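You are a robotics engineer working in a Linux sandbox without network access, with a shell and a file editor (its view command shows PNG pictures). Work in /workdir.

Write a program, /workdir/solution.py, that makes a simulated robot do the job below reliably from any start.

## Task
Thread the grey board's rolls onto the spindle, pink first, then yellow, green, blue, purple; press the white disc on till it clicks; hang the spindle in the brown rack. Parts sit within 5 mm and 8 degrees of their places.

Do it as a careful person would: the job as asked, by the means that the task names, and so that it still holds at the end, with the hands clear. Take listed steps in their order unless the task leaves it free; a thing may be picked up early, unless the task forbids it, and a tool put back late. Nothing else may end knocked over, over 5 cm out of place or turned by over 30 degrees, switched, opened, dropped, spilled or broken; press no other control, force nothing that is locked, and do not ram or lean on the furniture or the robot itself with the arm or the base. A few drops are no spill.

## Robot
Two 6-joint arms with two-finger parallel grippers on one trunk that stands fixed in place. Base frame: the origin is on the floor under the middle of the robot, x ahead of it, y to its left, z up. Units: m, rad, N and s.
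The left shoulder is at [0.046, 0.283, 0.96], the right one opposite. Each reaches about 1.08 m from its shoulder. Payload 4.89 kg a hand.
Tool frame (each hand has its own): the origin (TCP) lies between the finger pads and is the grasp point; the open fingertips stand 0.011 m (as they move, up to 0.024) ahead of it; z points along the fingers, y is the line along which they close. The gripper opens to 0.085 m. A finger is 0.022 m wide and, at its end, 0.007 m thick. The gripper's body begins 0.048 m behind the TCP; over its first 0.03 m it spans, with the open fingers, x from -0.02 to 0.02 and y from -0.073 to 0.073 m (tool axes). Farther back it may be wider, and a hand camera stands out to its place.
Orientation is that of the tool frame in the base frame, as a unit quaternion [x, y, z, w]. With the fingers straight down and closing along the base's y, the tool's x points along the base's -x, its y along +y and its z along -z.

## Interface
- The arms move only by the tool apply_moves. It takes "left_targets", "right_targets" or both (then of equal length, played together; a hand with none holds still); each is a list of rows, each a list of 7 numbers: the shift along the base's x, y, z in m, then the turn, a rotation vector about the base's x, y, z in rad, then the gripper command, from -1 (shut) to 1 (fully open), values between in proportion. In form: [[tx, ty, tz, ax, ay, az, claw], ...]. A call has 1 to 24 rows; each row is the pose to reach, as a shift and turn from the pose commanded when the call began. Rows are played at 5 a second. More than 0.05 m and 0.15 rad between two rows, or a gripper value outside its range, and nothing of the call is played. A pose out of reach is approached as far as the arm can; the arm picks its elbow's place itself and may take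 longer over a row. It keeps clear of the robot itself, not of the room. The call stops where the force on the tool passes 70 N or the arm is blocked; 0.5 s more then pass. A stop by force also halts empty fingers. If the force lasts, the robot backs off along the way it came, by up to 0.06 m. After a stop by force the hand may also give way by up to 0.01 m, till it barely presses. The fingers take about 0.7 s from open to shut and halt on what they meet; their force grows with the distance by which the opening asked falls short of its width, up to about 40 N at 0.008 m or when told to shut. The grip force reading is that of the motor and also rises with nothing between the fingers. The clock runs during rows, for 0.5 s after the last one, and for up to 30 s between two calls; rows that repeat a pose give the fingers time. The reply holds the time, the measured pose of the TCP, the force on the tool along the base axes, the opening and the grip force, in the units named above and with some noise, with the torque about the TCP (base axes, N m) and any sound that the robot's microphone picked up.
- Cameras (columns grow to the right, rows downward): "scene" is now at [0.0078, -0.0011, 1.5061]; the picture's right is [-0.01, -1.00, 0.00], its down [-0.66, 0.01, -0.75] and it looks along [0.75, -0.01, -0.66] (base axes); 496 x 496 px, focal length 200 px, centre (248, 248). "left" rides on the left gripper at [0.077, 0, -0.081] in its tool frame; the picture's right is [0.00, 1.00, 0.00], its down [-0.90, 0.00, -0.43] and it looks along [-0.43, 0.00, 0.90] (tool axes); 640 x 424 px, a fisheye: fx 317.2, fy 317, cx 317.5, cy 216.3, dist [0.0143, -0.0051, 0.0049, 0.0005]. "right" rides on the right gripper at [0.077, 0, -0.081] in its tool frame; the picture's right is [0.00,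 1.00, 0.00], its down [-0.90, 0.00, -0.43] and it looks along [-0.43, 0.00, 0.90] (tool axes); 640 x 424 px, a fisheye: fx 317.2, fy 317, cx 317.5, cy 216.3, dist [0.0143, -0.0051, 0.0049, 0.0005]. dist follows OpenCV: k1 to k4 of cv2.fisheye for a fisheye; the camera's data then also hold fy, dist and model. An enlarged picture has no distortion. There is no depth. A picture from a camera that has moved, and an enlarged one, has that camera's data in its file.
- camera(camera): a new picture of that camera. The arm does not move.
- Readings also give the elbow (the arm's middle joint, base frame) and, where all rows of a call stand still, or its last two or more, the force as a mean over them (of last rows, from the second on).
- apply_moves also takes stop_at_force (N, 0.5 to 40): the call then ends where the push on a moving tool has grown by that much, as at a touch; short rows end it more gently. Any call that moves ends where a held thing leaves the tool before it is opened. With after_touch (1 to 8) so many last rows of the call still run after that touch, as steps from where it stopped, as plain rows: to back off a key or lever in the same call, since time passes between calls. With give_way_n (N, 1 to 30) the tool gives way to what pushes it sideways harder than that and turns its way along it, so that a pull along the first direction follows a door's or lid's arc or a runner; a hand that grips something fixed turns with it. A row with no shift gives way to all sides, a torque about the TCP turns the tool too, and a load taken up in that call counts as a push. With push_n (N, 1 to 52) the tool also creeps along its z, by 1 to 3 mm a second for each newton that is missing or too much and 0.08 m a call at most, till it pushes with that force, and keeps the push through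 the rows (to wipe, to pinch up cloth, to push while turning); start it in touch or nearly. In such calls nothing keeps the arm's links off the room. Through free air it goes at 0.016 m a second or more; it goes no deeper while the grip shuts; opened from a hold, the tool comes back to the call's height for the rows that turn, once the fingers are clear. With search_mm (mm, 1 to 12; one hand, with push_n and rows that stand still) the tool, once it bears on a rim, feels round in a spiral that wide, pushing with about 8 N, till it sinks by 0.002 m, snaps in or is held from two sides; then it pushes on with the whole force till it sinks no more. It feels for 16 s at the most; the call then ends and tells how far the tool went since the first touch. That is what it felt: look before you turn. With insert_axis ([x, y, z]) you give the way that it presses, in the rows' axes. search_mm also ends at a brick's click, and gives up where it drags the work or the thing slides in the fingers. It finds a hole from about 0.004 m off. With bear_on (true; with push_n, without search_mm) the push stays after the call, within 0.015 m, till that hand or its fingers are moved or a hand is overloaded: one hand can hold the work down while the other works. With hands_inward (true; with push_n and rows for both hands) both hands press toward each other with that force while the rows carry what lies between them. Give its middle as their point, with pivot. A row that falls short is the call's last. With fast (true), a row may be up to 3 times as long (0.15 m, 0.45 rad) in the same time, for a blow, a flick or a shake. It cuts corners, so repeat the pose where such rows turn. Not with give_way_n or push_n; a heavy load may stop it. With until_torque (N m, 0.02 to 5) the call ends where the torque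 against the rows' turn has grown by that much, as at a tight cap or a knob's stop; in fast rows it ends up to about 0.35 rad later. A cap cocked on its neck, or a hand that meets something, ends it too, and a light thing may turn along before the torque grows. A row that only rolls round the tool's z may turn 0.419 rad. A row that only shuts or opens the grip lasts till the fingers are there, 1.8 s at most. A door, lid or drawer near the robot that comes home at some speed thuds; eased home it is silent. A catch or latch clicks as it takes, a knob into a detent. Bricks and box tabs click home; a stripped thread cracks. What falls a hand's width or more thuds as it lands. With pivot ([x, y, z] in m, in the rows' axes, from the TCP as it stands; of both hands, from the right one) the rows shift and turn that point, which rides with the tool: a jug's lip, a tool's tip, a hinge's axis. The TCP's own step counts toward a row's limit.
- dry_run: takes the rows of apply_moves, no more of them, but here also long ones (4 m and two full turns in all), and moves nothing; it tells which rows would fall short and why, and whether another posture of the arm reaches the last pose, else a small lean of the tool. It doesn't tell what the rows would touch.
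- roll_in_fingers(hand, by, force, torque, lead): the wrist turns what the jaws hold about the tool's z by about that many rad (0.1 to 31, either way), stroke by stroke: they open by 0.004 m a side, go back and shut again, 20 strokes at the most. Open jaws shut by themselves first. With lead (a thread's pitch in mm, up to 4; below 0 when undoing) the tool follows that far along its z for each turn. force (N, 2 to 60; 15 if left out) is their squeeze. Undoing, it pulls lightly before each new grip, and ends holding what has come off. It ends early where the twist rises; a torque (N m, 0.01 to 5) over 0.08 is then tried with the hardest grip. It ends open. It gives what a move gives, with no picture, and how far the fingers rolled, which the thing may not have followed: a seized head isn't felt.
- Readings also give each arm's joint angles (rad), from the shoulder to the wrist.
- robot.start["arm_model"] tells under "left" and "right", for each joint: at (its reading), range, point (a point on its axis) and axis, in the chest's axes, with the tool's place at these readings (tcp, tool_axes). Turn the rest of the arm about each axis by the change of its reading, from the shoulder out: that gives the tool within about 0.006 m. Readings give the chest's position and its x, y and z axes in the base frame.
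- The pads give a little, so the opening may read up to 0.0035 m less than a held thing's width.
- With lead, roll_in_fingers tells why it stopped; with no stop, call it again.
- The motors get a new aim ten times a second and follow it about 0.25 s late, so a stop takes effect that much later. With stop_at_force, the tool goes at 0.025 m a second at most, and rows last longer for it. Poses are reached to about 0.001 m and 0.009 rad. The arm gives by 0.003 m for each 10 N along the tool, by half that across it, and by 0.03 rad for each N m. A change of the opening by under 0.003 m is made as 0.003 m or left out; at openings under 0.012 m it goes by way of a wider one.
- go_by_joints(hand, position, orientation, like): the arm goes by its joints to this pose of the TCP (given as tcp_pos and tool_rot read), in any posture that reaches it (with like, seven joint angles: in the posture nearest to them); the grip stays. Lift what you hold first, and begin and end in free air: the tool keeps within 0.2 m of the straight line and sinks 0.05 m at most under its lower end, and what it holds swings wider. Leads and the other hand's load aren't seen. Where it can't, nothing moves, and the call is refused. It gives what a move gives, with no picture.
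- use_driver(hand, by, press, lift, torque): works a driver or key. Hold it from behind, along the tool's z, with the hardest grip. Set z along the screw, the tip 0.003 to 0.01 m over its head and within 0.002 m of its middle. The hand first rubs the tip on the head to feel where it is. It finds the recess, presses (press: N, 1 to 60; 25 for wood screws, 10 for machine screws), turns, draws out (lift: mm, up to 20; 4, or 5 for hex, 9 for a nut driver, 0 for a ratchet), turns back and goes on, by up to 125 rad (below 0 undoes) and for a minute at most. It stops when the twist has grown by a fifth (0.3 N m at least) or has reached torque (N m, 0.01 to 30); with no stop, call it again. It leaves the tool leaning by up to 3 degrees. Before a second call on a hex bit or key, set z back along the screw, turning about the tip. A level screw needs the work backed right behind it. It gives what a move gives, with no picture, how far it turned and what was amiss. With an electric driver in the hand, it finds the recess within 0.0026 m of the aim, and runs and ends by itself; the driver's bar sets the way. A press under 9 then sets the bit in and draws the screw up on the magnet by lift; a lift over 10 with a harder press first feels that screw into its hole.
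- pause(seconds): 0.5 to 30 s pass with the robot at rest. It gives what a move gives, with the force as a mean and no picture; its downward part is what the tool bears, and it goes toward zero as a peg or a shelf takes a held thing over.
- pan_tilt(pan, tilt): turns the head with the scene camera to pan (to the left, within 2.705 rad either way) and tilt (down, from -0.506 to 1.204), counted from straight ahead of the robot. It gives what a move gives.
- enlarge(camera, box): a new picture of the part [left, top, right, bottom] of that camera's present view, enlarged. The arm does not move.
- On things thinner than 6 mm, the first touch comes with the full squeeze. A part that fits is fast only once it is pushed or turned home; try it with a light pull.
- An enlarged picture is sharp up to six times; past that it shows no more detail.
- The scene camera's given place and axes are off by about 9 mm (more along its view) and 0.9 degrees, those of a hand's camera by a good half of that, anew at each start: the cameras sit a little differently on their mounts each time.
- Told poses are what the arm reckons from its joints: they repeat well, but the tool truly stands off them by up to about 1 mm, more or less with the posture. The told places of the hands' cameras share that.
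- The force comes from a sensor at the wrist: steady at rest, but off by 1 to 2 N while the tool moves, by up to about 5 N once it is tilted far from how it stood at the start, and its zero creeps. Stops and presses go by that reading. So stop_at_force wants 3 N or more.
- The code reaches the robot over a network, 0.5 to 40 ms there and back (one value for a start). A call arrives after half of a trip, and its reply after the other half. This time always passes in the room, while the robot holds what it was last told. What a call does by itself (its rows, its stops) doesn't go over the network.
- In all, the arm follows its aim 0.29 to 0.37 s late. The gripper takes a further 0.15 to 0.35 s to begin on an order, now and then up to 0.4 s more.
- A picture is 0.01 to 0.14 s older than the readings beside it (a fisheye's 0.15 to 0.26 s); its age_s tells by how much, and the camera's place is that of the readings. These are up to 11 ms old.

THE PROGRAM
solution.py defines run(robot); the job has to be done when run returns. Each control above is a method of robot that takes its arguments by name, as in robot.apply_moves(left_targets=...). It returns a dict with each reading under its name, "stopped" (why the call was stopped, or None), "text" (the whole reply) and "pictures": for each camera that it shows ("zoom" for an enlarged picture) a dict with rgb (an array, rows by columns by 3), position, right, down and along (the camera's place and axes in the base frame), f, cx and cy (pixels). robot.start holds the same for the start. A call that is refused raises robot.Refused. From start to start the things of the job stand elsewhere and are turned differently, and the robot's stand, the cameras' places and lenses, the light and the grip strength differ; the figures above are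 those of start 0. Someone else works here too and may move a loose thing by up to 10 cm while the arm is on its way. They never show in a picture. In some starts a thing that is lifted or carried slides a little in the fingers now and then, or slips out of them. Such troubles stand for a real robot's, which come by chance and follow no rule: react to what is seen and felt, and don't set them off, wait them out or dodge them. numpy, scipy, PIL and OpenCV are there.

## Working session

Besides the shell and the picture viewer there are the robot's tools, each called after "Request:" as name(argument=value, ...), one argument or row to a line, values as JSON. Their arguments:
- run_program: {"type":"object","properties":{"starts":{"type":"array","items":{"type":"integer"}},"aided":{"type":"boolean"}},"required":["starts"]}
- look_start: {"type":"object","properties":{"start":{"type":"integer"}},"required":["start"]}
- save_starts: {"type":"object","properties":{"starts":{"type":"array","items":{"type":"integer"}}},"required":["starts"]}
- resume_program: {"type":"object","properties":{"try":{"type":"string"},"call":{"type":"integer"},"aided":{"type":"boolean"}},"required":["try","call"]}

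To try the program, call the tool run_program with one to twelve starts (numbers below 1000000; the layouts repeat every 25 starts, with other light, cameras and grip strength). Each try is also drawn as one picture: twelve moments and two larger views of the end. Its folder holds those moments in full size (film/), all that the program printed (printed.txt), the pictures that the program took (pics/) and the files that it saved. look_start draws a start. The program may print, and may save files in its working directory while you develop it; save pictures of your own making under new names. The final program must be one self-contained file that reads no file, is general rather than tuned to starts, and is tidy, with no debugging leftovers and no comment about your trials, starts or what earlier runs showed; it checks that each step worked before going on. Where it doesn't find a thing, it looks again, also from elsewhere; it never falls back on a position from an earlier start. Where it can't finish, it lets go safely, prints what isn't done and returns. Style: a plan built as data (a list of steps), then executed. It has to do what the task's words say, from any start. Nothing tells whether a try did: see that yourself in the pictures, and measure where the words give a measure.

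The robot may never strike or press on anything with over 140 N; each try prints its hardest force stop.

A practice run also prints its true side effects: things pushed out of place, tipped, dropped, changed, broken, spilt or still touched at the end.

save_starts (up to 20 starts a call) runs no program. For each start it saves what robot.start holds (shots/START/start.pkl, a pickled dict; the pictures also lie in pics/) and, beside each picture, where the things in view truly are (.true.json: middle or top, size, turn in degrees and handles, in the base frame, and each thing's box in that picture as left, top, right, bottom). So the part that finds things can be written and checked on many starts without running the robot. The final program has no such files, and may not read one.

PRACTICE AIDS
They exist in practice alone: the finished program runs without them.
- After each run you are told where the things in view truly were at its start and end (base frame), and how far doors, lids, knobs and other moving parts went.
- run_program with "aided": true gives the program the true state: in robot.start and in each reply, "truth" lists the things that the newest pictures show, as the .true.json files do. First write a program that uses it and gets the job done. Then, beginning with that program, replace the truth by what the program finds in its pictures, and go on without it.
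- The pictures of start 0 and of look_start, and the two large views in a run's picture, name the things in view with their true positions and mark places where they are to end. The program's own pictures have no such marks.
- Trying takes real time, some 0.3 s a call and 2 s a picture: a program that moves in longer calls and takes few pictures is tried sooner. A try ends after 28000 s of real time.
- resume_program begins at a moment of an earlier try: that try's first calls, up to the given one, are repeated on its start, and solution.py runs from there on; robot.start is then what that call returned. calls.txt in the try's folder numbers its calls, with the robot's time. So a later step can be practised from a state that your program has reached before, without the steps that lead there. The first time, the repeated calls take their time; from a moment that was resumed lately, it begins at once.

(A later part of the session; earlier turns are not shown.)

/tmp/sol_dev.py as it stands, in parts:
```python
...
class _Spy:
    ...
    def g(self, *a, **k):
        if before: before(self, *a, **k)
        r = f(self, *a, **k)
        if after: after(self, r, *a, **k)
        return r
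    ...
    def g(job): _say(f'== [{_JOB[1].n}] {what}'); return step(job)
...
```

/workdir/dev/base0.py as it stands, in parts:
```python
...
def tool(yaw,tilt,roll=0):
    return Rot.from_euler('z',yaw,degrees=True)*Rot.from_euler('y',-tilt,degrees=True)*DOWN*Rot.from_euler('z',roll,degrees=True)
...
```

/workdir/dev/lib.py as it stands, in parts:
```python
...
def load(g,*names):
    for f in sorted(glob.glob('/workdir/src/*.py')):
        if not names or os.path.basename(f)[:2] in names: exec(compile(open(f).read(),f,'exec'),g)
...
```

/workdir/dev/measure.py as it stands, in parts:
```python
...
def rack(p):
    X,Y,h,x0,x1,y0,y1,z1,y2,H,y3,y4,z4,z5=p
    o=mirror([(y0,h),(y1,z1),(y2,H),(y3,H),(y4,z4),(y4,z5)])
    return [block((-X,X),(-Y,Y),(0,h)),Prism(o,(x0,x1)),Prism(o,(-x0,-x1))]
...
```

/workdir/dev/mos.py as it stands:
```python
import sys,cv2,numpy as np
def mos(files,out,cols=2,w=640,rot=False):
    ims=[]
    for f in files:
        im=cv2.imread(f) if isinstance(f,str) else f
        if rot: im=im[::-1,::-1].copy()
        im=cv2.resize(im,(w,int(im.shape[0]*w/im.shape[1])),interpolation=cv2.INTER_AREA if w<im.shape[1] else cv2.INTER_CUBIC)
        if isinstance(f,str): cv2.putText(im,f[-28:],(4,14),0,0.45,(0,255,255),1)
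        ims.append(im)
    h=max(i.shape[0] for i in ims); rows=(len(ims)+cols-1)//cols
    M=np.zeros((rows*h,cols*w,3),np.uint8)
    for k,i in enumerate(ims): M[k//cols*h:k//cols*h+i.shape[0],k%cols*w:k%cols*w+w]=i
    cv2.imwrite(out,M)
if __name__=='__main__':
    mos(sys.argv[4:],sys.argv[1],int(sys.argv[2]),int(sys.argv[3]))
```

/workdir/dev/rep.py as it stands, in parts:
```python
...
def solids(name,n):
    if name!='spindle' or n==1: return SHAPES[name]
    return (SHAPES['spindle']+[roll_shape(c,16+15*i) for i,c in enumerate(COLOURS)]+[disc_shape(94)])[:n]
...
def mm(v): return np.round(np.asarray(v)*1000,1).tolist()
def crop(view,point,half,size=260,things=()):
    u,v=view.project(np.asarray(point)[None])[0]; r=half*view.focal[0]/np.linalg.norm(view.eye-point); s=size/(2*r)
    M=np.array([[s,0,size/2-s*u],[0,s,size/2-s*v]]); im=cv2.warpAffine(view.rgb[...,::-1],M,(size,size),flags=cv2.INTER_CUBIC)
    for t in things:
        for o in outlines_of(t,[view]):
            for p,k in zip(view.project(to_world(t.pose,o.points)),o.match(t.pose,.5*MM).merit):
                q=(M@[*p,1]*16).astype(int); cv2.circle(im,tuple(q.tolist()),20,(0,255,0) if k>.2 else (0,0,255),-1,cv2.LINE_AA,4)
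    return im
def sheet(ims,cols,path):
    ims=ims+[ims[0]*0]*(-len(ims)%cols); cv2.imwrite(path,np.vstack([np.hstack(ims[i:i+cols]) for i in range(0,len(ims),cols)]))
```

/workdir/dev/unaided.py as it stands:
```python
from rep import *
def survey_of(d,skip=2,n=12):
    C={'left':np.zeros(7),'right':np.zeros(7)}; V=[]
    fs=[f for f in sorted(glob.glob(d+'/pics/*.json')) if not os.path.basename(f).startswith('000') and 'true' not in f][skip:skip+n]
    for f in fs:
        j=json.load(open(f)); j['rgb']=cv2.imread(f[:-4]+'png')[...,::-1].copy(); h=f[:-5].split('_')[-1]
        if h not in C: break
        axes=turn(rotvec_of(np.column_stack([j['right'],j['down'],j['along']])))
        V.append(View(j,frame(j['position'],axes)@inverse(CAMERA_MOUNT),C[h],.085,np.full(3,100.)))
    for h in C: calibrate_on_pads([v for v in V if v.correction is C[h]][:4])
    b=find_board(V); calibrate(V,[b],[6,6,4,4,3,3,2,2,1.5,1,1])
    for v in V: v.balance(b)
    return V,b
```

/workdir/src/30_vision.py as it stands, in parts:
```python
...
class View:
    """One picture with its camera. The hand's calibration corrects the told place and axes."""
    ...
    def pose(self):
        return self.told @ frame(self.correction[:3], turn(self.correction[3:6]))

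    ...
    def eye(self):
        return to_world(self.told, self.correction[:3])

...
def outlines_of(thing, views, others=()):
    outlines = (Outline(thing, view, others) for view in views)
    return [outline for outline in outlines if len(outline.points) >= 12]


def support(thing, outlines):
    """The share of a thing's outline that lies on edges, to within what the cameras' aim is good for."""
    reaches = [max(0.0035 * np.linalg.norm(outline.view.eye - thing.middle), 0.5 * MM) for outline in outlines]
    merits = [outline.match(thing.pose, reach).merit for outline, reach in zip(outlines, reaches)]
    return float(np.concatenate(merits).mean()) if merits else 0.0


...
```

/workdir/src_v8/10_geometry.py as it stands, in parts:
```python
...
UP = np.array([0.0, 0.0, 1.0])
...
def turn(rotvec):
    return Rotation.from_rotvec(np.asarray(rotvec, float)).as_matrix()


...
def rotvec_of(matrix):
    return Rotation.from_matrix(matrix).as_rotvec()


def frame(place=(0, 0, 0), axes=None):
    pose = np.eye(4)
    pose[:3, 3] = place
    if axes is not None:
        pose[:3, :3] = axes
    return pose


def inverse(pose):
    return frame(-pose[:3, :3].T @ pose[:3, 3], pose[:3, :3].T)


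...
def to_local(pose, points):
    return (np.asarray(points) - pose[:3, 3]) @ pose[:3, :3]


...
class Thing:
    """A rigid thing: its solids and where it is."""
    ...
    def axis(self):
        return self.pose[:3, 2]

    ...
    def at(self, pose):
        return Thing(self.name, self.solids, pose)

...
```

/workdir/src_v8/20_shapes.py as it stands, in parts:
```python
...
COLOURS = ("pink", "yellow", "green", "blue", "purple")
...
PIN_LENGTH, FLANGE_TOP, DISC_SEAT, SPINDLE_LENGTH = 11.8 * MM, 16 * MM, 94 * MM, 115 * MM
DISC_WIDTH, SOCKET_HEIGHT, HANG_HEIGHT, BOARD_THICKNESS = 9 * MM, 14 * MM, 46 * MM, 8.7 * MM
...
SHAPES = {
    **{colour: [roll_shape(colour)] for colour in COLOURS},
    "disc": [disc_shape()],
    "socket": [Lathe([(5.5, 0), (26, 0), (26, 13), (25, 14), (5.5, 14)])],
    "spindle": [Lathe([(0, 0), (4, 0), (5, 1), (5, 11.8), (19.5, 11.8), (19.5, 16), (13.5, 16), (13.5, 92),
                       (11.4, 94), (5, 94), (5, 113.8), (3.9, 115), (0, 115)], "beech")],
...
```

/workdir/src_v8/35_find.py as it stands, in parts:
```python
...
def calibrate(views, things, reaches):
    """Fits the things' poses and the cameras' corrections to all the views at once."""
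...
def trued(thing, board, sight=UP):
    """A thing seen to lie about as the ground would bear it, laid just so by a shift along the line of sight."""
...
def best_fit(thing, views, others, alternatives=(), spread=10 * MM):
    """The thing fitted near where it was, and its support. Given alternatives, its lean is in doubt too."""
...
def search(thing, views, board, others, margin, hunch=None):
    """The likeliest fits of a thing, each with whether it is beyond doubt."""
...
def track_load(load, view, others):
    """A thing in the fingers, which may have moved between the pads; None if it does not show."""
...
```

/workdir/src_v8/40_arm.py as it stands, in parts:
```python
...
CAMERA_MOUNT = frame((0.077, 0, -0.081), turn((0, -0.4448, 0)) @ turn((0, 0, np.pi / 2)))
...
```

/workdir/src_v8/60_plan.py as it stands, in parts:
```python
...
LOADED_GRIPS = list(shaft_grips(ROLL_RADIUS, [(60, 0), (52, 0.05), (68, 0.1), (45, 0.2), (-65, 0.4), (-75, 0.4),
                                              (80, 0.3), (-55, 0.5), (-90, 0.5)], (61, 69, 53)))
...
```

```bash
cd /workdir/dev; grep -n "def viewing_pose" -A22 ../src/60_plan.py; grep -n "class Seat" -A22 ../src/60_plan.py; grep -h -A14 "hang the spindle" ../runs/03[1-8]*/log.txt | grep "feel short" | awk '{print $4}' | tr '\n' ' '; echo; for f in ../runs/03[1-8]*/log.txt; do sed -n '/hang the spindle/,$p' $f | grep -E "track#[0-9]+ rack" | tail -1 | sed 's/.*sup/sup/' | cut -c1-90; done
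```

```text
262:def viewing_pose(space, hand, mouth, host):
263-    """A pose beside the mouth of a seat from which the fingers and their load hide little of the host."""
264-    lens, points = hand.lens(), host.edges(mouth[:3, 3], 6 * MM)[0]
265-    points = points[::len(points) // 120 + 1]
266-    lens.cover(hand.load.edges(lens.eye, 4 * MM)[0])
267-    back = -unit(mouth[:3, 0] * (1 - UP))
268-
269-    def merit(choice):
270-        far, angle, up = choice
271-        local = to_local(shifted(mouth, far * turn(UP * angle) @ back + up * UP), points)
272-        return lens.sees(lens.project(local)).mean() - 4 * (far + up) - 0.02 * abs(angle)
273-
274-    choices = itertools.product((0.055, 0.07, 0.09), np.radians(range(-135, 181, 45)), (0.012, 0.04))
275-    for far, angle, up in sorted(choices, key=merit, reverse=True):
276-        pose = shifted(mouth, far * turn(UP * angle) @ back + up * UP)
277-        if space.room(hand.side, pose, hand.opening, hand.load) > 0.5:
278-            return pose
279-    return mouth
280-
281-
282-def way_out(space, hand, direction):
283-    """The nearest pose where the open hand stands clear, going about that way with the jaws' gaps kept."""
284-    closing = hand.aim[:3, 1]
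159:class Seat:
160-    """Where a thing is to go."""
161-    host: Thing          # what takes it; the way in runs down this thing's axis
162-    poses: list          # of the thing in the host's frame, best first; its spin is free
163-    entry: float         # the length of the way in
164-    leeway: float        # how far short of home it may be let go
165-
166-    def holds(self, thing):
167-        homes = [thing.at(self.host.pose @ pose) for pose in self.poses]
168-        return any(np.linalg.norm(home.middle - thing.middle) < 5 * MM and home.axis @ thing.axis > 0.985
169-                   for home in homes)
170-
171-
172-def ring_seat(spindle, ring, lift, leeway):
173-    """The seat of a ring on the spindle, either face up."""
174-    home = ring.at(frame(lift * UP))
175-    return Seat(spindle, [home.pose, home.flipped().pose], SPINDLE_LENGTH + 6 * MM - lift, leeway)
176-
177-
178-def spins(pose, tool):
179-    """Even turns about the axis of a thing at pose, one of which leaves the jaws of the tool on it level."""
180-    first = np.arctan2(pose[2, 1], pose[2, 0]) - np.arctan2(tool[1, 1], tool[0, 1])
181-    return [frame(axes=turn(UP * (first + angle))) for angle in np.radians(np.arange(0, 360, 15))]
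-0.2 0.1 0.6 0.3 0.7 3.4 0.4 -0.0 -0.7 -0.1 0.1 0.7 -0.1 0.1 0.3 0.2 -0.5 1.3 0.1 0.2 0.3 0.3 0.0 33.8 1.1 -0.1 0.1 0.0 -0.2 -0.5 0.5 0.2 1.1 -0.1 0.2 0.1 0.0 -0.7 -0.5 0.2 -0.4 0.7 -0.2 -0.5 -0.1 -0.5 0.5 -0.2 -0.5 0.4 0.2 -0.2 0.3 -0.5 -0.8 -0.3 
sup 0.59 n1 moved [-0.7, 0.4, -1.3] turned 0.0 true@307 [0.4, 0.7, -0.8] tilt 0.0/0 
sup 0.58 n1 moved [-0.2, 0.4, -0.1] turned 0.0 true@641 [0.1, 0.9, -0.2] tilt 0.0/0 
sup 0.49 n1 moved [-0.1, 0.6, -0.5] turned 0.0 true@551 [0.1, 0.8, -0.8] tilt 0.0/0 
sup 0.58 n1 moved [0.1, -0.5, 0.6] turned 0.0 true@526 [0.3, -0.9, 0.1] tilt 0.0/0 
sup 0.59 n1 moved [0.0, -0.5, 0.2] turned 0.0 true@557 [0.5, -0.0, 1.1] tilt 0.0/0 
sup 0.59 n1 moved [-0.0, 0.7, -0.2] turned 0.0 true@340 [-0.7, 1.1, -0.3] tilt 0.0/0 
sup 0.54 n1 moved [0.1, 0.3, -0.5] turned 0.0 true@367 [0.3, -0.6, -0.2] tilt 0.0/0 
sup 0.49 n1 moved [-0.2, 0.2, -0.4] turned 0.0 true@371 [-0.0, 0.5, -0.4] tilt 0.0/0 
sup 0.47 n1 moved [-0.2, -0.1, -0.4] turned 0.0 true@517 [0.1, 0.3, -0.6] tilt 0.0/0 
sup 0.51 n1 moved [0.1, -0.3, -0.2] turned 0.0 true@277 [-0.2, 0.0, -0.4] tilt 0.0/0 
sup 0.48 n1 moved [0.2, 0.7, 0.1] turned 0.0 true@302 [0.2, 0.6, -0.6] tilt 0.0/0 
sup 0.56 n1 moved [-0.3, -0.1, 0.1] turned 0.0 true@214 [1.1, -1.4, 0.6] tilt 0.0/0 
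sup 0.52 n1 moved [-0.9, 0.5, 0.5] turned 0.0 true@213 [1.1, 1.2, 0.5] tilt 0.0/0 
sup 0.49 n1 moved [-0.1, 0.2, -0.6] turned 0.0 true@425 [-0.3, 0.4, -1.3] tilt 0.0/0 
sup 0.52 n1 moved [-0.1, 0.3, -0.3] turned 0.0 true@231 [-0.1, -0.0, -0.5] tilt 0.0/0 
sup 0.55 n1 moved [-0.6, 0.5, -1.1] turned 0.0 true@212 [-0.1, 0.2, -0.6] tilt 0.0/0 
sup 0.55 n1 moved [-0.1, -0.0, -1.4] turned 0.0 true@233 [-0.9, -0.1, -1.6] tilt 0.0/0 
sup 0.58 n1 moved [-0.2, 0.0, 0.3] turned 0.0 true@269 [-0.4, -0.4, 0.1] tilt 0.0/0 
sup 0.59 n1 moved [-0.2, 0.2, -0.4] turned 0.0 true@282 [-0.3, -0.3, -0.5] tilt 8.4/9 
sup 0.49 n1 moved [-0.5, 0.1, -0.1] turned 0.0 true@298 [-0.2, 0.2, 0.3] tilt 0.0/0 
sup 0.58 n1 moved [-0.8, -0.2, 0.3] turned 0.0 true@362 [0.5, 0.3, 0.7] tilt 0.0/0 
sup 0.49 n1 moved [-0.4, -0.4, 0.1] turned 0.0 true@421 [-0.4, 0.5, -0.3] tilt 0.0/0 
sup 0.52 n1 moved [-1.1, -0.3, -1.0] turned 0.0 true@296 [-0.9, -0.9, -1.9] tilt 6.9/7 
sup 0.55 n1 moved [0.1, 0.7, -0.8] turned 0.0 true@432 [-0.1, -0.0, -0.2] tilt 0.0/0 
sup 0.53 n2 moved [-0.8, 0.1, -0.6] turned 0.0 true@203 [-0.6, 0.0, -0.8] tilt 6.9/7 
sup 0.52 n2 moved [-0.6, -0.6, -0.5] turned 0.0 true@207 [0.1, -0.6, -1.3] tilt 6.9/7 
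```

```bash
cd /workdir/dev; export OMP_NUM_THREADS=1 OPENBLAS_NUM_THREADS=1; cat > t_x.py <<'E'
from unaided import *
d='/workdir/runs/040_start4026'
V,b=survey_of(d); found=[]
for n in ("rack", "spindle", *COLOURS, "disc", "socket"): found.append(search(Thing(n,SHAPES[n],np.eye(4)),V,b,found,.06)[0][0])
calibrate(V,[b,*found],(2,1.5,1.5,1,1,1)); rack=trued(found[0],b); sock=trued(found[-1],b)
yaw=lambda t: round(np.degrees(np.arctan2(t.pose[1,0],t.pose[0,0])),1)
print('survey rack',mm(rack.middle),yaw(rack),[mm(v.correction) for v in V[::6]])
def view(n,C,w):
    j=json.load(open(f'{d}/pics/{n}_zoom.json')); j['rgb']=cv2.imread(f'{d}/pics/{n}_zoom.png')[...,::-1].copy()
    axes=turn(rotvec_of(np.column_stack([j['right'],j['down'],j['along']])))
    return View(j,frame(j['position'],axes)@inverse(CAMERA_MOUNT),C,w,np.full(3,100.))
sp=Thing('spindle',solids('spindle',7),sock.pose@frame((SOCKET_HEIGHT-PIN_LENGTH)*UP))
h=max((0,6),key=lambda h:best_fit(sp,[view(235,V[h].correction,.06)],[])[1]); C=V[h].correction; print('hand',h)
v=view(235,C,.06); sp,s=best_fit(sp,[v],[]); print('spindle',mm(sp.place),s,'in tool',mm(to_local(v.tool,sp.place)),(sp.axis@v.tool[:3,:3]).round(2))
rel=inverse(v.tool)@sp.pose; ims=[]
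lg=min(LOADED_GRIPS,key=lambda g:np.linalg.norm(inverse(g.pose@frame(-g.standoff*UP))[:3,2:]-rel[:3,2:])); load=sp.at(frame(-lg.standoff*UP)@rel)
for a,r in ((242,243),(249,250),(255,256)):
    v=view(a,C,.042); t=track_load(load.at(v.tool@load.pose),v,[rack]); load=t.at(inverse(v.tool)@t.pose)
    print('load',mm(load.middle),load.axis.round(3),round(support(t,outlines_of(t,[v])),2)); ims.append(crop(v,t.middle,.075,500,[t]))
    v=view(r,C,.042); rack,s=best_fit(rack,[v],[t]); print('rack',mm(rack.middle),yaw(rack),round(s,2)); ims.append(crop(v,rack.middle,.08,500,[rack]))
sheet(ims[::2]+ims[1::2],3,'/tmp/m.png')
E
python3 t_x.py
```

```text
survey rack [765.6, -255.9, 790.5] -24.7 [[-0.2, 4.1, -8.3, 6.4, 2.0, -10.1, -1.3], [1.2, -5.3, 3.9, 1.1, 0.9, 5.2, -0.0]]
hand 0
spindle [816.1, 64.8, 760.8] 0.5339999426546318 in tool [54.1, -0.8, 128.4] [-0.87  0.   -0.5 ]
load [4.5, 0.4, 15.6] [-0.87 -0.   -0.5 ] 0.55
rack [766.6, -255.7, 790.5] -24.9 0.55
load [4.4, 0.3, 13.6] [-0.88 -0.   -0.48] 0.51
rack [766.5, -255.8, 790.5] -24.9 0.55
load [2.8, 0.5, 12.4] [-0.87  0.01 -0.5 ] 0.53
rack [770.2, -253.4, 790.5] -28.0 0.44
```

View /tmp/m.png

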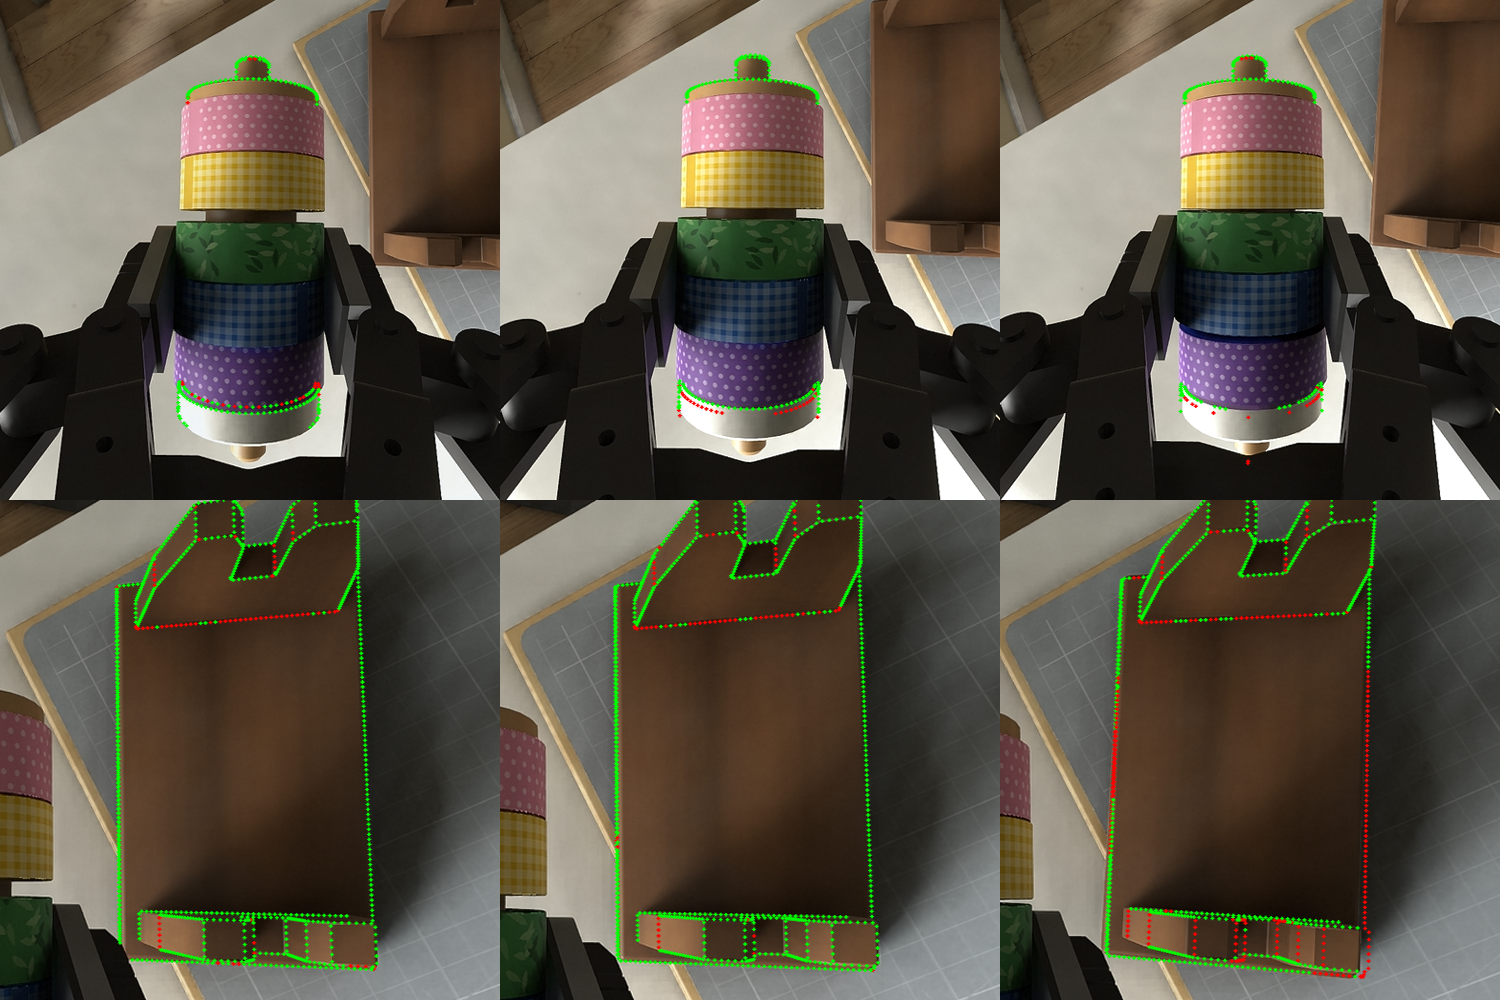

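```bash
cd /workdir; F=""; for s in 4078 4364 4390; do F="$F $(ls runs/040_start$s/pics/*.png | awk '/zoom/{if(n>=10&&seen){print last; print $0}; if(n>=10)seen=1; last=$0; n=0; next}{n++}')"; done; echo $F; python3 dev/mos.py /tmp/m.png 6 220 $F
```

```text
runs/040_start4078/pics/122_zoom.png runs/040_start4078/pics/161_zoom.png runs/040_start4364/pics/209_zoom.png runs/040_start4364/pics/255_zoom.png runs/040_start4390/pics/165_zoom.png runs/040_start4390/pics/203_zoom.png
```

View /tmp/m.png

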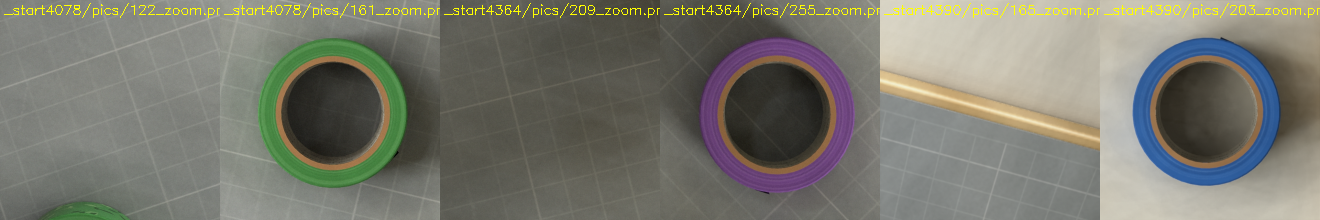

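Request:
run_program(
  starts=[5018,5044,5070,5096,5122,5148,5174,5202,5232,5258,5284,5310],
)

```text
start 5018: the program ran to its end; ended at 639 s after 256 calls; force stops 0; side effects: none; picture: runs/041_start5018/film.png
truly, at the start (base frame, m): walnut tape rack middle [0.803, -0.197, 0.791], turned 14.0 degrees; wooden spindle middle [0.635, 0.046, 0.816], turned -94.0 degrees; pink washi roll middle [0.848, 0.082, 0.766], turned -131.0 degrees; yellow washi roll middle [0.706, -0.364, 0.766], turned 99.0 degrees; green washi roll middle [0.861, -0.085, 0.766], turned 74.0 degrees; blue washi roll middle [0.879, -0.296, 0.763], turned 36.0 degrees; purple washi roll middle [0.681, -0.14, 0.766], turned 12.0 degrees; end disc middle [0.702, 0.03, 0.763], turned 132.0 degrees; grey craft board middle [0.75, -0.09, 0.761], turned -90.0 degrees
truly, at the end (base frame, m): walnut tape rack middle [0.803, -0.197, 0.791], turned 14.0 degrees; wooden spindle middle [0.804, -0.197, 0.805], turned -76.0 degrees; pink washi roll middle [0.837, -0.189, 0.804], turned 104.0 degrees; yellow washi roll middle [0.822, -0.193, 0.804], turned -76.0 degrees; green washi roll middle [0.805, -0.197, 0.804], turned -77.0 degrees; blue washi roll middle [0.791, -0.201, 0.804], turned -82.0 degrees; purple washi roll middle [0.775, -0.204, 0.804], turned -76.0 degrees; end disc middle [0.764, -0.207, 0.805], turned -76.0 degrees
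truly, parts that move: bead page marker turns from -100 (shut) to 100 (open) degrees: 0.4 at the start, 0.4 to 0.4 on the way, 0.4 at the end; bead page marker turns from -100 (shut) to 100 (open) degrees: 0.4 at the start, 0.4 to 0.4 on the way, 0.4 at the end; bead page marker turns from -100 (shut) to 100 (open) degrees: 0.4 at the start, 0.4 to 0.4 on the way, 0.4 at the end; squared page turns from 0 (shut) to 180 (open) degrees: 180 at the start, 180 to 180 on the way, 180 at the end; journal front cover turns from 0 (shut) to 180 (open) degrees: 180 at the start, 180 to 180 on the way, 180 at the end
thread the purple roll: the purple is not where it was
done

start 5044: the program ran to its end; ended at 517 s after 214 calls; force stops 0; side effects: none; picture: runs/041_start5044/film.png
truly, at the start (base frame, m): walnut tape rack middle [0.74, -0.2, 0.791], turned -121.0 degrees; wooden spindle middle [0.724, -0.02, 0.816], turned -143.0 degrees; pink washi roll middle [0.906, -0.058, 0.766], turned -152.0 degrees; yellow washi roll middle [0.806, -0.073, 0.766], turned 8.0 degrees; green washi roll middle [0.873, 0.02, 0.766], turned -48.0 degrees; blue washi roll middle [0.704, -0.317, 0.766], turned -81.0 degrees; purple washi roll middle [0.903, 0.147, 0.766], turned -88.0 degrees; end disc middle [0.706, -0.399, 0.761], turned 47.0 degrees; grey craft board middle [0.8, -0.103, 0.761], turned -91.0 degrees
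truly, at the end (base frame, m): walnut tape rack middle [0.74, -0.2, 0.791], turned -121.0 degrees; wooden spindle middle [0.74, -0.201, 0.805], turned -32.0 degrees; pink washi roll middle [0.722, -0.229, 0.804], turned -32.0 degrees; yellow washi roll middle [0.73, -0.217, 0.804], turned -32.0 degrees; green washi roll middle [0.739, -0.202, 0.804], turned -31.0 degrees; blue washi roll middle [0.748, -0.189, 0.804], turned -31.0 degrees; purple washi roll middle [0.755, -0.176, 0.804], turned -32.0 degrees; end disc middle [0.762, -0.166, 0.805], turned 148.0 degrees
truly, parts that move: bead page marker turns from -100 (shut) to 100 (open) degrees: 0.4 at the start, 0.4 to 0.4 on the way, 0.4 at the end; bead page marker turns from -100 (shut) to 100 (open) degrees: 0.4 at the start, 0.4 to 0.4 on the way, 0.4 at the end; bead page marker turns from -100 (shut) to 100 (open) degrees: 0.4 at the start, 0.4 to 0.4 on the way, 0.4 at the end; squared page turns from 0 (shut) to 180 (open) degrees: 180 at the start, 180 to 180 on the way, 180 at the end; journal front cover turns from 0 (shut) to 180 (open) degrees: 180 at the start, 180 to 180 on the way, 180 at the end
done

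start 5070: the program ran to its end; ended at 717 s after 279 calls; force stops 0; side effects: none; picture: runs/041_start5070/film.png
truly, at the start (base frame, m): walnut tape rack middle [0.859, -0.161, 0.791], turned 122.0 degrees; wooden spindle middle [0.955, -0.06, 0.766], turned -112.0 degrees; pink washi roll middle [0.622, -0.093, 0.764], turned -81.0 degrees; yellow washi roll middle [0.749, -0.255, 0.766], turned -90.0 degrees; green washi roll middle [0.622, 0.072, 0.764], turned 102.0 degrees; blue washi roll middle [0.657, -0.296, 0.766], turned 55.0 degrees; purple washi roll middle [0.783, 0.178, 0.766], turned 105.0 degrees; end disc middle [0.724, -0.162, 0.763], turned -136.0 degrees; pen cap middle [0.899, 0.24, 0.756], turned -88.0 degrees; black journal pen middle [0.897, 0.294, 0.755], turned -88.0 degrees; grey craft board middle [0.748, -0.103, 0.761], turned -90.0 degrees
truly, at the end (base frame, m): walnut tape rack middle [0.859, -0.161, 0.791], turned 122.0 degrees; wooden spindle middle [0.859, -0.162, 0.805], turned 32.0 degrees; pink washi roll middle [0.877, -0.191, 0.804], turned 32.0 degrees; yellow washi roll middle [0.869, -0.178, 0.804], turned -148.0 degrees; green washi roll middle [0.859, -0.162, 0.804], turned 32.0 degrees; blue washi roll middle [0.852, -0.15, 0.804], turned 32.0 degrees; purple washi roll middle [0.843, -0.137, 0.804], turned -148.0 degrees; end disc middle [0.837, -0.127, 0.805], turned -148.0 degrees
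truly, parts that move: bead page marker turns from -100 (shut) to 100 (open) degrees: 0.4 at the start, 0.4 to 0.4 on the way, 0.4 at the end; bead page marker turns from -100 (shut) to 100 (open) degrees: 0.4 at the start, 0.4 to 0.4 on the way, 0.4 at the end; bead page marker turns from -100 (shut) to 100 (open) degrees: 0.4 at the start, 0.4 to 0.4 on the way, 0.4 at the end; squared page turns from 0 (shut) to 180 (open) degrees: 180 at the start, 180 to 180 on the way, 180 at the end; journal front cover turns from 0 (shut) to 180 (open) degrees: 180 at the start, 180 to 180 on the way, 180 at the end; page marker knot turns from -85 (shut) to 85 (open) degrees: -0 at the start, -0 to -0 on the way, -0 at the end; checked page turns from 0 (shut) to 180 (open) degrees: -0 at the start, -0 to -0 on the way, -0 at the end
set the white disc on: the fingers did not close on the disc
done

start 5096: the program ran to its end; ended at 1641 s after 544 calls; force stops 1, the hardest at 70 N; side effects: washi spindle on the floor; washi pink roll on the floor; washi yellow roll on the floor; washi blue roll on the floor; washi purple roll on the floor; washi disc on the floor; picture: runs/041_start5096/film.png
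truly, at the start (base frame, m): walnut tape rack middle [0.834, 0.142, 0.791], turned -23.0 degrees; wooden spindle middle [0.767, -0.195, 0.816], turned 139.0 degrees; pink washi roll middle [0.681, 0.086, 0.766], turned 48.0 degrees; yellow washi roll middle [0.754, -0.311, 0.766], turned 29.0 degrees; green washi roll middle [0.714, -0.015, 0.766], turned 132.0 degrees; blue washi roll middle [0.721, -0.122, 0.766], turned -80.0 degrees; purple washi roll middle [0.653, 0.199, 0.764], turned 81.0 degrees; end disc middle [0.671, -0.323, 0.763], turned -8.0 degrees; grey craft board middle [0.767, -0.088, 0.761], turned -91.0 degrees
truly, at the end (base frame, m): walnut tape rack middle [0.834, 0.142, 0.791], turned -23.0 degrees; green washi roll middle [1.104, -0.13, 0.765], turned -14.0 degrees; purple washi roll middle [0.201, 0.185, 0.007], turned 39.0 degrees
truly, parts that move: bead page marker turns from -100 (shut) to 100 (open) degrees: 0.4 at the start, 0.4 to 0.4 on the way, 0.4 at the end; bead page marker turns from -100 (shut) to 100 (open) degrees: 0.4 at the start, 0.4 to 0.4 on the way, 0.4 at the end; bead page marker turns from -100 (shut) to 100 (open) degrees: 0.4 at the start, 0.4 to 0.4 on the way, 0.4 at the end; squared page turns from 0 (shut) to 180 (open) degrees: 180 at the start, 180 to 180 on the way, 180 at the end
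thread the pink roll: the pink is not where it was
hang the spindle in the rack: the spindle slipped out of the fingers
hang the spindle in the rack: not to be seen: spindle
hang the spindle in the rack: not to be seen: spindle
hang the spindle in the rack: not to be seen: spindle
hang the spindle in the rack: not to be seen: spindle
hang the spindle in the rack: not to be seen: spindle
not done: hang the spindle in the rack

start 5122: the program ran to its end; ended at 633 s after 253 calls; force stops 0; side effects: none; picture: runs/041_start5122/film.png
truly, at the start (base frame, m): walnut tape rack middle [0.897, -0.136, 0.791], turned 37.0 degrees; wooden spindle middle [0.869, 0.084, 0.816], turned -24.0 degrees; pink washi roll middle [0.75, 0.001, 0.766], turned 71.0 degrees; yellow washi roll middle [0.922, -0.256, 0.766], turned 135.0 degrees; green washi roll middle [0.708, 0.104, 0.766], turned -68.0 degrees; blue washi roll middle [0.779, -0.233, 0.766], turned 102.0 degrees; purple washi roll middle [0.906, -0.003, 0.766], turned -59.0 degrees; end disc middle [0.715, -0.211, 0.763], turned -79.0 degrees; grey craft board middle [0.806, -0.06, 0.761], turned -92.0 degrees
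truly, at the end (base frame, m): walnut tape rack middle [0.897, -0.136, 0.791], turned 37.0 degrees; wooden spindle middle [0.897, -0.136, 0.805], turned 127.0 degrees; pink washi roll middle [0.924, -0.115, 0.804], turned -53.0 degrees; yellow washi roll middle [0.912, -0.124, 0.804], turned -53.0 degrees; green washi roll middle [0.898, -0.135, 0.804], turned -53.0 degrees; blue washi roll middle [0.886, -0.144, 0.804], turned 127.0 degrees; purple washi roll middle [0.873, -0.153, 0.804], turned 127.0 degrees; end disc middle [0.864, -0.16, 0.805], turned -53.0 degrees
truly, parts that move: bead page marker turns from -100 (shut) to 100 (open) degrees: 0.4 at the start, 0.4 to 0.4 on the way, 0.4 at the end; bead page marker turns from -100 (shut) to 100 (open) degrees: 0.4 at the start, 0.4 to 0.4 on the way, 0.4 at the end; squared page turns from 0 (shut) to 180 (open) degrees: 180 at the start, 180 to 180 on the way, 180 at the end; bead page marker turns from -100 (shut) to 100 (open) degrees: 0.4 at the start, 0.4 to 0.4 on the way, 0.4 at the end; journal front cover turns from 0 (shut) to 180 (open) degrees: 180 at the start, 180 to 180 on the way, 180 at the end
stand the spindle in the board's socket: the spindle slipped out of the fingers
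done

start 5148: the program ran to its end; ended at 547 s after 224 calls; force stops 0; side effects: none; picture: runs/041_start5148/film.png
truly, at the start (base frame, m): walnut tape rack middle [0.878, -0.164, 0.791], turned -84.0 degrees; wooden spindle middle [0.78, -0.015, 0.816], turned 162.0 degrees; pink washi roll middle [0.726, -0.087, 0.766], turned 17.0 degrees; yellow washi roll middle [0.927, 0.0, 0.765], turned 61.0 degrees; green washi roll middle [0.723, 0.132, 0.766], turned 129.0 degrees; blue washi roll middle [0.751, -0.225, 0.766], turned -109.0 degrees; purple washi roll middle [0.711, 0.054, 0.766], turned 12.0 degrees; end disc middle [0.9, -0.277, 0.763], turned 13.0 degrees; grey craft board middle [0.804, -0.052, 0.761], turned -90.0 degrees; pen cap middle [0.949, 0.29, 0.756], turned -88.0 degrees
truly, at the end (base frame, m): walnut tape rack middle [0.878, -0.164, 0.791], turned -84.0 degrees; wooden spindle middle [0.879, -0.165, 0.805], turned -173.0 degrees; pink washi roll middle [0.883, -0.199, 0.804], turned 7.0 degrees; yellow washi roll middle [0.881, -0.184, 0.804], turned -173.0 degrees; green washi roll middle [0.879, -0.168, 0.804], turned 8.0 degrees; blue washi roll middle [0.877, -0.153, 0.804], turned -173.0 degrees; purple washi roll middle [0.875, -0.136, 0.804], turned 6.0 degrees; end disc middle [0.874, -0.124, 0.805], turned 7.0 degrees
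truly, parts that move: bead page marker turns from -100 (shut) to 100 (open) degrees: 0.4 at the start, 0.4 to 0.4 on the way, 0.4 at the end; bead page marker turns from -100 (shut) to 100 (open) degrees: 0.4 at the start, 0.4 to 0.4 on the way, 0.4 at the end; bead page marker turns from -100 (shut) to 100 (open) degrees: 0.4 at the start, 0.4 to 0.4 on the way, 0.4 at the end; squared page turns from 0 (shut) to 180 (open) degrees: 180 at the start, 180 to 180 on the way, 180 at the end; journal front cover turns from 0 (shut) to 180 (open) degrees: 180 at the start, 180 to 180 on the way, 180 at the end
done

start 5174: the program ran to its end; ended at 506 s after 214 calls; force stops 0; side effects: none; picture: runs/041_start5174/film.png
truly, at the start (base frame, m): walnut tape rack middle [0.814, -0.193, 0.791], turned -109.0 degrees; wooden spindle middle [0.628, 0.191, 0.807], turned -85.0 degrees; pink washi roll middle [0.768, 0.141, 0.766], turned -131.0 degrees; yellow washi roll middle [0.869, -0.338, 0.763], turned 102.0 degrees; green washi roll middle [0.869, -0.03, 0.765], turned -4.0 degrees; blue washi roll middle [0.654, -0.056, 0.766], turned 30.0 degrees; purple washi roll middle [0.698, 0.072, 0.766], turned 68.0 degrees; end disc middle [0.703, -0.294, 0.763], turned -174.0 degrees; double-sided tape roll middle [0.938, -0.388, 0.754], turned 177.0 degrees; wide script tape roll middle [0.975, -0.301, 0.77], turned -121.0 degrees; grey craft board middle [0.747, -0.05, 0.761], turned -91.0 degrees
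truly, at the end (base frame, m): walnut tape rack middle [0.814, -0.193, 0.791], turned -109.0 degrees; wooden spindle middle [0.814, -0.193, 0.805], turned 161.0 degrees; pink washi roll middle [0.803, -0.225, 0.804], turned -14.0 degrees; yellow washi roll middle [0.808, -0.211, 0.804], turned 161.0 degrees; green washi roll middle [0.814, -0.194, 0.804], turned -19.0 degrees; blue washi roll middle [0.818, -0.179, 0.804], turned 161.0 degrees; purple washi roll middle [0.823, -0.165, 0.804], turned 161.0 degrees; end disc middle [0.827, -0.154, 0.805], turned -19.0 degrees
truly, parts that move: bead page marker turns from -100 (shut) to 100 (open) degrees: 0.4 at the start, 0.4 to 0.4 on the way, 0.4 at the end; bead page marker turns from -100 (shut) to 100 (open) degrees: 0.4 at the start, 0.4 to 0.4 on the way, 0.4 at the end; bead page marker turns from -100 (shut) to 100 (open) degrees: 0.4 at the start, 0.4 to 0.4 on the way, 0.4 at the end; squared page turns from 0 (shut) to 180 (open) degrees: 180 at the start, 180 to 180 on the way, 180 at the end; journal front cover turns from 0 (shut) to 180 (open) degrees: 180 at the start, 180 to 180 on the way, 180 at the end
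done

start 5202: the program ran to its end; ended at 616 s after 242 calls; force stops 0; side effects: none; picture: runs/041_start5202/film.png
truly, at the start (base frame, m): walnut tape rack middle [0.729, -0.1, 0.791], turned -13.0 degrees; wooden spindle middle [0.946, -0.049, 0.766], turned 89.0 degrees; pink washi roll middle [0.858, 0.156, 0.766], turned -39.0 degrees; yellow washi roll middle [0.816, -0.26, 0.766], turned 88.0 degrees; green washi roll middle [0.653, 0.161, 0.766], turned -114.0 degrees; blue washi roll middle [0.674, -0.201, 0.766], turned 45.0 degrees; purple washi roll middle [0.697, -0.002, 0.766], turned -55.0 degrees; end disc middle [0.681, -0.289, 0.761], turned 60.0 degrees; pen cap middle [0.899, 0.34, 0.756], turned -88.0 degrees; black journal pen middle [0.897, 0.394, 0.755], turned -88.0 degrees; double-sided tape roll middle [0.938, -0.338, 0.754], turned 177.0 degrees; meadow sticker photo middle [0.966, 0.423, 0.751], turned -90.0 degrees; wide script tape roll middle [0.975, -0.251, 0.77], turned -121.0 degrees; beach sticker photo middle [0.966, 0.507, 0.751], turned -90.0 degrees; botanical book page middle [1.008, -0.328, 0.75], its own corners [[0.92, -0.291, 0.75], [0.955, -0.408, 0.75], [1.097, -0.366, 0.75], [1.062, -0.248, 0.75]], 100% lying open; playground photo middle [1.011, -0.308, 0.751], its own corners [[0.949, -0.281, 0.751], [0.963, -0.356, 0.751], [1.073, -0.335, 0.751], [1.059, -0.26, 0.751]], 100% lying open
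truly, at the end (base frame, m): walnut tape rack middle [0.729, -0.1, 0.791], turned -13.0 degrees; wooden spindle middle [0.729, -0.1, 0.805], turned 77.0 degrees; pink washi roll middle [0.696, -0.092, 0.804], turned -103.0 degrees; yellow washi roll middle [0.711, -0.096, 0.804], turned 77.0 degrees; green washi roll middle [0.729, -0.099, 0.804], turned 77.0 degrees; blue washi roll middle [0.743, -0.102, 0.804], turned -103.0 degrees; purple washi roll middle [0.758, -0.106, 0.804], turned -103.0 degrees; end disc middle [0.77, -0.109, 0.805], turned 77.0 degrees
truly, parts that move: bead page marker turns from -100 (shut) to 100 (open) degrees: 0.4 at the start, 0.4 to 0.4 on the way, 0.4 at the end; bead page marker turns from -100 (shut) to 100 (open) degrees: 0.4 at the start, 0.4 to 0.4 on the way, 0.4 at the end; bead page marker turns from -100 (shut) to 100 (open) degrees: 0.4 at the start, 0.4 to 0.4 on the way, 0.4 at the end; squared page turns from 0 (shut) to 180 (open) degrees: 180 at the start, 180 to 180 on the way, 180 at the end; checked page turns from 0 (shut) to 180 (open) degrees: -0 at the start, -0 to -0 on the way, -0 at the end; tea-stained page turns from 0 (shut) to 180 (open) degrees: -0 at the start, -0 to -0 on the way, -0 at the end; page marker knot turns from -85 (shut) to 85 (open) degrees: -0.2 at the start, -0.2 to -0.2 on the way, -0.2 at the end; blue page turns from 0 (shut) to 180 (open) degrees: -0 at the start, -0 to -0 on the way, -0 at the end
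done

start 5232: the program ran to its end; ended at 602 s after 245 calls; force stops 0; side effects: none; picture: runs/041_start5232/film.png
truly, at the start (base frame, m): walnut tape rack middle [0.929, -0.325, 0.79], turned 110.0 degrees; wooden spindle middle [0.739, -0.145, 0.816], turned -78.0 degrees; pink washi roll middle [0.693, 0.095, 0.766], turned -54.0 degrees; yellow washi roll middle [0.752, -0.217, 0.766], turned -7.0 degrees; green washi roll middle [0.917, 0.033, 0.764], turned -178.0 degrees; blue washi roll middle [0.818, -0.172, 0.766], turned -161.0 degrees; purple washi roll middle [0.715, -0.059, 0.766], turned -125.0 degrees; end disc middle [0.895, -0.112, 0.763], turned -175.0 degrees; grey craft board middle [0.796, -0.14, 0.761], turned -88.0 degrees; pen cap middle [0.949, 0.19, 0.756], turned -88.0 degrees; black journal pen middle [0.947, 0.244, 0.755], turned -88.0 degrees
truly, at the end (base frame, m): walnut tape rack middle [0.93, -0.325, 0.79], turned 110.0 degrees; wooden spindle middle [0.932, -0.325, 0.803], turned 20.0 degrees; pink washi roll middle [0.943, -0.357, 0.801], turned 23.0 degrees; yellow washi roll middle [0.938, -0.342, 0.801], turned -6.0 degrees; green washi roll middle [0.933, -0.327, 0.802], turned -157.0 degrees; blue washi roll middle [0.928, -0.312, 0.803], turned 19.0 degrees; purple washi roll middle [0.922, -0.298, 0.804], turned 16.0 degrees; end disc middle [0.918, -0.286, 0.805], turned -155.0 degrees
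truly, parts that move: bead page marker turns from -100 (shut) to 100 (open) degrees: 0.4 at the start, 0.4 to 0.4 on the way, 0.4 at the end; bead page marker turns from -100 (shut) to 100 (open) degrees: 0.4 at the start, 0.4 to 0.4 on the way, 0.4 at the end; bead page marker turns from -100 (shut) to 100 (open) degrees: 0.4 at the start, 0.4 to 0.4 on the way, 0.4 at the end; squared page turns from 0 (shut) to 180 (open) degrees: 180 at the start, 180 to 180 on the way, 180 at the end; journal front cover turns from 0 (shut) to 180 (open) degrees: 180 at the start, 180 to 180 on the way, 180 at the end; checked page turns from 0 (shut) to 180 (open) degrees: -0 at the start, -0 to -0 on the way, -0 at the end
thread the green roll: the green is not where it was
done

start 5258: the program ran to its end; ended at 841 s after 307 calls; force stops 0; side effects: none; picture: runs/041_start5258/film.png
truly, at the start (base frame, m): walnut tape rack middle [0.845, -0.115, 0.791], turned -90.0 degrees; wooden spindle middle [0.846, 0.203, 0.816], turned -97.0 degrees; pink washi roll middle [0.675, 0.044, 0.764], turned -65.0 degrees; yellow washi roll middle [0.896, -0.286, 0.766], turned 65.0 degrees; green washi roll middle [0.761, 0.085, 0.766], turned -118.0 degrees; blue washi roll middle [0.675, -0.172, 0.764], turned 156.0 degrees; purple washi roll middle [0.738, -0.07, 0.766], turned -95.0 degrees; end disc middle [0.927, -0.045, 0.76], turned 116.0 degrees; double-sided tape roll middle [0.988, -0.388, 0.754], turned 177.0 degrees; grey craft board middle [0.8, -0.04, 0.761], turned -90.0 degrees; wide script tape roll middle [1.025, -0.301, 0.77], turned -121.0 degrees
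truly, at the end (base frame, m): walnut tape rack middle [0.845, -0.115, 0.791], turned -90.0 degrees; wooden spindle middle [0.844, -0.116, 0.805], turned 0.0 degrees; pink washi roll middle [0.845, -0.15, 0.804], turned 180.0 degrees; yellow washi roll middle [0.845, -0.134, 0.804], turned -180.0 degrees; green washi roll middle [0.845, -0.118, 0.804], turned 1.0 degrees; blue washi roll middle [0.844, -0.103, 0.804], turned 1.0 degrees; purple washi roll middle [0.844, -0.087, 0.804], turned 0.0 degrees; end disc middle [0.844, -0.075, 0.805], turned 180.0 degrees
truly, parts that move: bead page marker turns from -100 (shut) to 100 (open) degrees: 0.4 at the start, 0.4 to 0.4 on the way, 0.4 at the end; bead page marker turns from -100 (shut) to 100 (open) degrees: 0.4 at the start, 0.4 to 0.4 on the way, 0.4 at the end; bead page marker turns from -100 (shut) to 100 (open) degrees: 0.4 at the start, 0.4 to 0.4 on the way, 0.4 at the end; squared page turns from 0 (shut) to 180 (open) degrees: 180 at the start, 180 to 180 on the way, 180 at the end; journal front cover turns from 0 (shut) to 180 (open) degrees: 180 at the start, 180 to 180 on the way, 180 at the end
thread the yellow roll: the yellow slipped out of the fingers
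done

start 5284: the program ran to its end; ended at 561 s after 232 calls; force stops 0; side effects: none; picture: runs/041_start5284/film.png
truly, at the start (base frame, m): walnut tape rack middle [0.897, -0.093, 0.791], turned 68.0 degrees; wooden spindle middle [0.769, 0.231, 0.816], turned 24.0 degrees; pink washi roll middle [0.683, 0.239, 0.766], turned 140.0 degrees; yellow washi roll middle [0.689, -0.214, 0.766], turned -124.0 degrees; green washi roll middle [0.915, 0.226, 0.766], turned 70.0 degrees; blue washi roll middle [0.702, -0.294, 0.766], turned -67.0 degrees; purple washi roll middle [0.766, -0.163, 0.766], turned -41.0 degrees; end disc middle [0.75, -0.007, 0.763], turned 144.0 degrees; pen cap middle [0.949, 0.29, 0.756], turned -88.0 degrees; grey craft board middle [0.801, -0.009, 0.761], turned -91.0 degrees; black journal pen middle [0.947, 0.344, 0.755], turned -88.0 degrees
truly, at the end (base frame, m): walnut tape rack middle [0.898, -0.093, 0.791], turned 69.0 degrees; wooden spindle middle [0.898, -0.091, 0.805], turned 159.0 degrees; pink washi roll middle [0.886, -0.123, 0.804], turned -21.0 degrees; yellow washi roll middle [0.891, -0.109, 0.804], turned 159.0 degrees; green washi roll middle [0.897, -0.093, 0.804], turned 159.0 degrees; blue washi roll middle [0.902, -0.079, 0.804], turned 161.0 degrees; purple washi roll middle [0.908, -0.064, 0.804], turned -21.0 degrees; end disc middle [0.912, -0.053, 0.805], turned -21.0 degrees
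truly, parts that move: bead page marker turns from -100 (shut) to 100 (open) degrees: 0.4 at the start, 0.4 to 0.4 on the way, 0.4 at the end; bead page marker turns from -100 (shut) to 100 (open) degrees: 0.4 at the start, 0.4 to 0.4 on the way, 0.4 at the end; bead page marker turns from -100 (shut) to 100 (open) degrees: 0.4 at the start, 0.4 to 0.4 on the way, 0.4 at the end; squared page turns from 0 (shut) to 180 (open) degrees: 180 at the start, 180 to 180 on the way, 180 at the end; journal front cover turns from 0 (shut) to 180 (open) degrees: 180 at the start, 180 to 180 on the way, 180 at the end; tea-stained page turns from 0 (shut) to 180 (open) degrees: -0 at the start, -0 to -0 on the way, -0 at the end; checked page turns from 0 (shut) to 180 (open) degrees: -0 at the start, -0 to -0 on the way, -0 at the end
done

start 5310: the program ran to its end; ended at 456 s after 205 calls; force stops 0; side effects: none; picture: runs/041_start5310/film.png
truly, at the start (base frame, m): walnut tape rack middle [0.847, -0.31, 0.791], turned -107.0 degrees; wooden spindle middle [0.657, -0.427, 0.816], turned -149.0 degrees; pink washi roll middle [0.646, -0.06, 0.766], turned -48.0 degrees; yellow washi roll middle [0.778, -0.458, 0.766], turned 88.0 degrees; green washi roll middle [0.848, 0.014, 0.766], turned -177.0 degrees; blue washi roll middle [0.652, -0.237, 0.766], turned -114.0 degrees; purple washi roll middle [0.785, 0.031, 0.766], turned -2.0 degrees; end disc middle [0.749, -0.263, 0.763], turned -16.0 degrees; grey craft board middle [0.745, -0.202, 0.761], turned -91.0 degrees; black journal pen middle [0.897, 0.194, 0.755], turned -88.0 degrees; pen cap middle [0.899, 0.14, 0.756], turned -88.0 degrees; meadow sticker photo middle [0.966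, 0.223, 0.751], turned -90.0 degrees; beach sticker photo middle [0.966, 0.307, 0.751], turned -90.0 degrees
truly, at the end (base frame, m): walnut tape rack middle [0.847, -0.31, 0.791], turned -107.0 degrees; wooden spindle middle [0.847, -0.31, 0.805], turned -17.0 degrees; pink washi roll middle [0.837, -0.342, 0.804], turned 163.0 degrees; yellow washi roll middle [0.841, -0.328, 0.804], turned -17.0 degrees; green washi roll middle [0.847, -0.311, 0.804], turned -16.0 degrees; blue washi roll middle [0.851, -0.296, 0.804], turned 163.0 degrees; purple washi roll middle [0.856, -0.282, 0.804], turned 163.0 degrees; end disc middle [0.859, -0.27, 0.805], turned -17.0 degrees
truly, parts that move: bead page marker turns from -100 (shut) to 100 (open) degrees: 0.4 at the start, 0.4 to 0.4 on the way, 0.4 at the end; bead page marker turns from -100 (shut) to 100 (open) degrees: 0.4 at the start, 0.4 to 0.4 on the way, 0.4 at the end; squared page turns from 0 (shut) to 180 (open) degrees: 180 at the start, 180 to 180 on the way, 180 at the end; bead page marker turns from -100 (shut) to 100 (open) degrees: 0.4 at the start, 0.4 to 0.4 on the way, 0.4 at the end; journal front cover turns from 0 (shut) to 180 (open) degrees: 180 at the start, 180 to 180 on the way, 180 at the end; checked page turns from 0 (shut) to 180 (open) degrees: -0 at the start, -0 to -0 on the way, -0 at the end; tea-stained page turns from 0 (shut) to 180 (open) degrees: -0 at the start, -0 to -0 on the way, -0 at the end
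done
```

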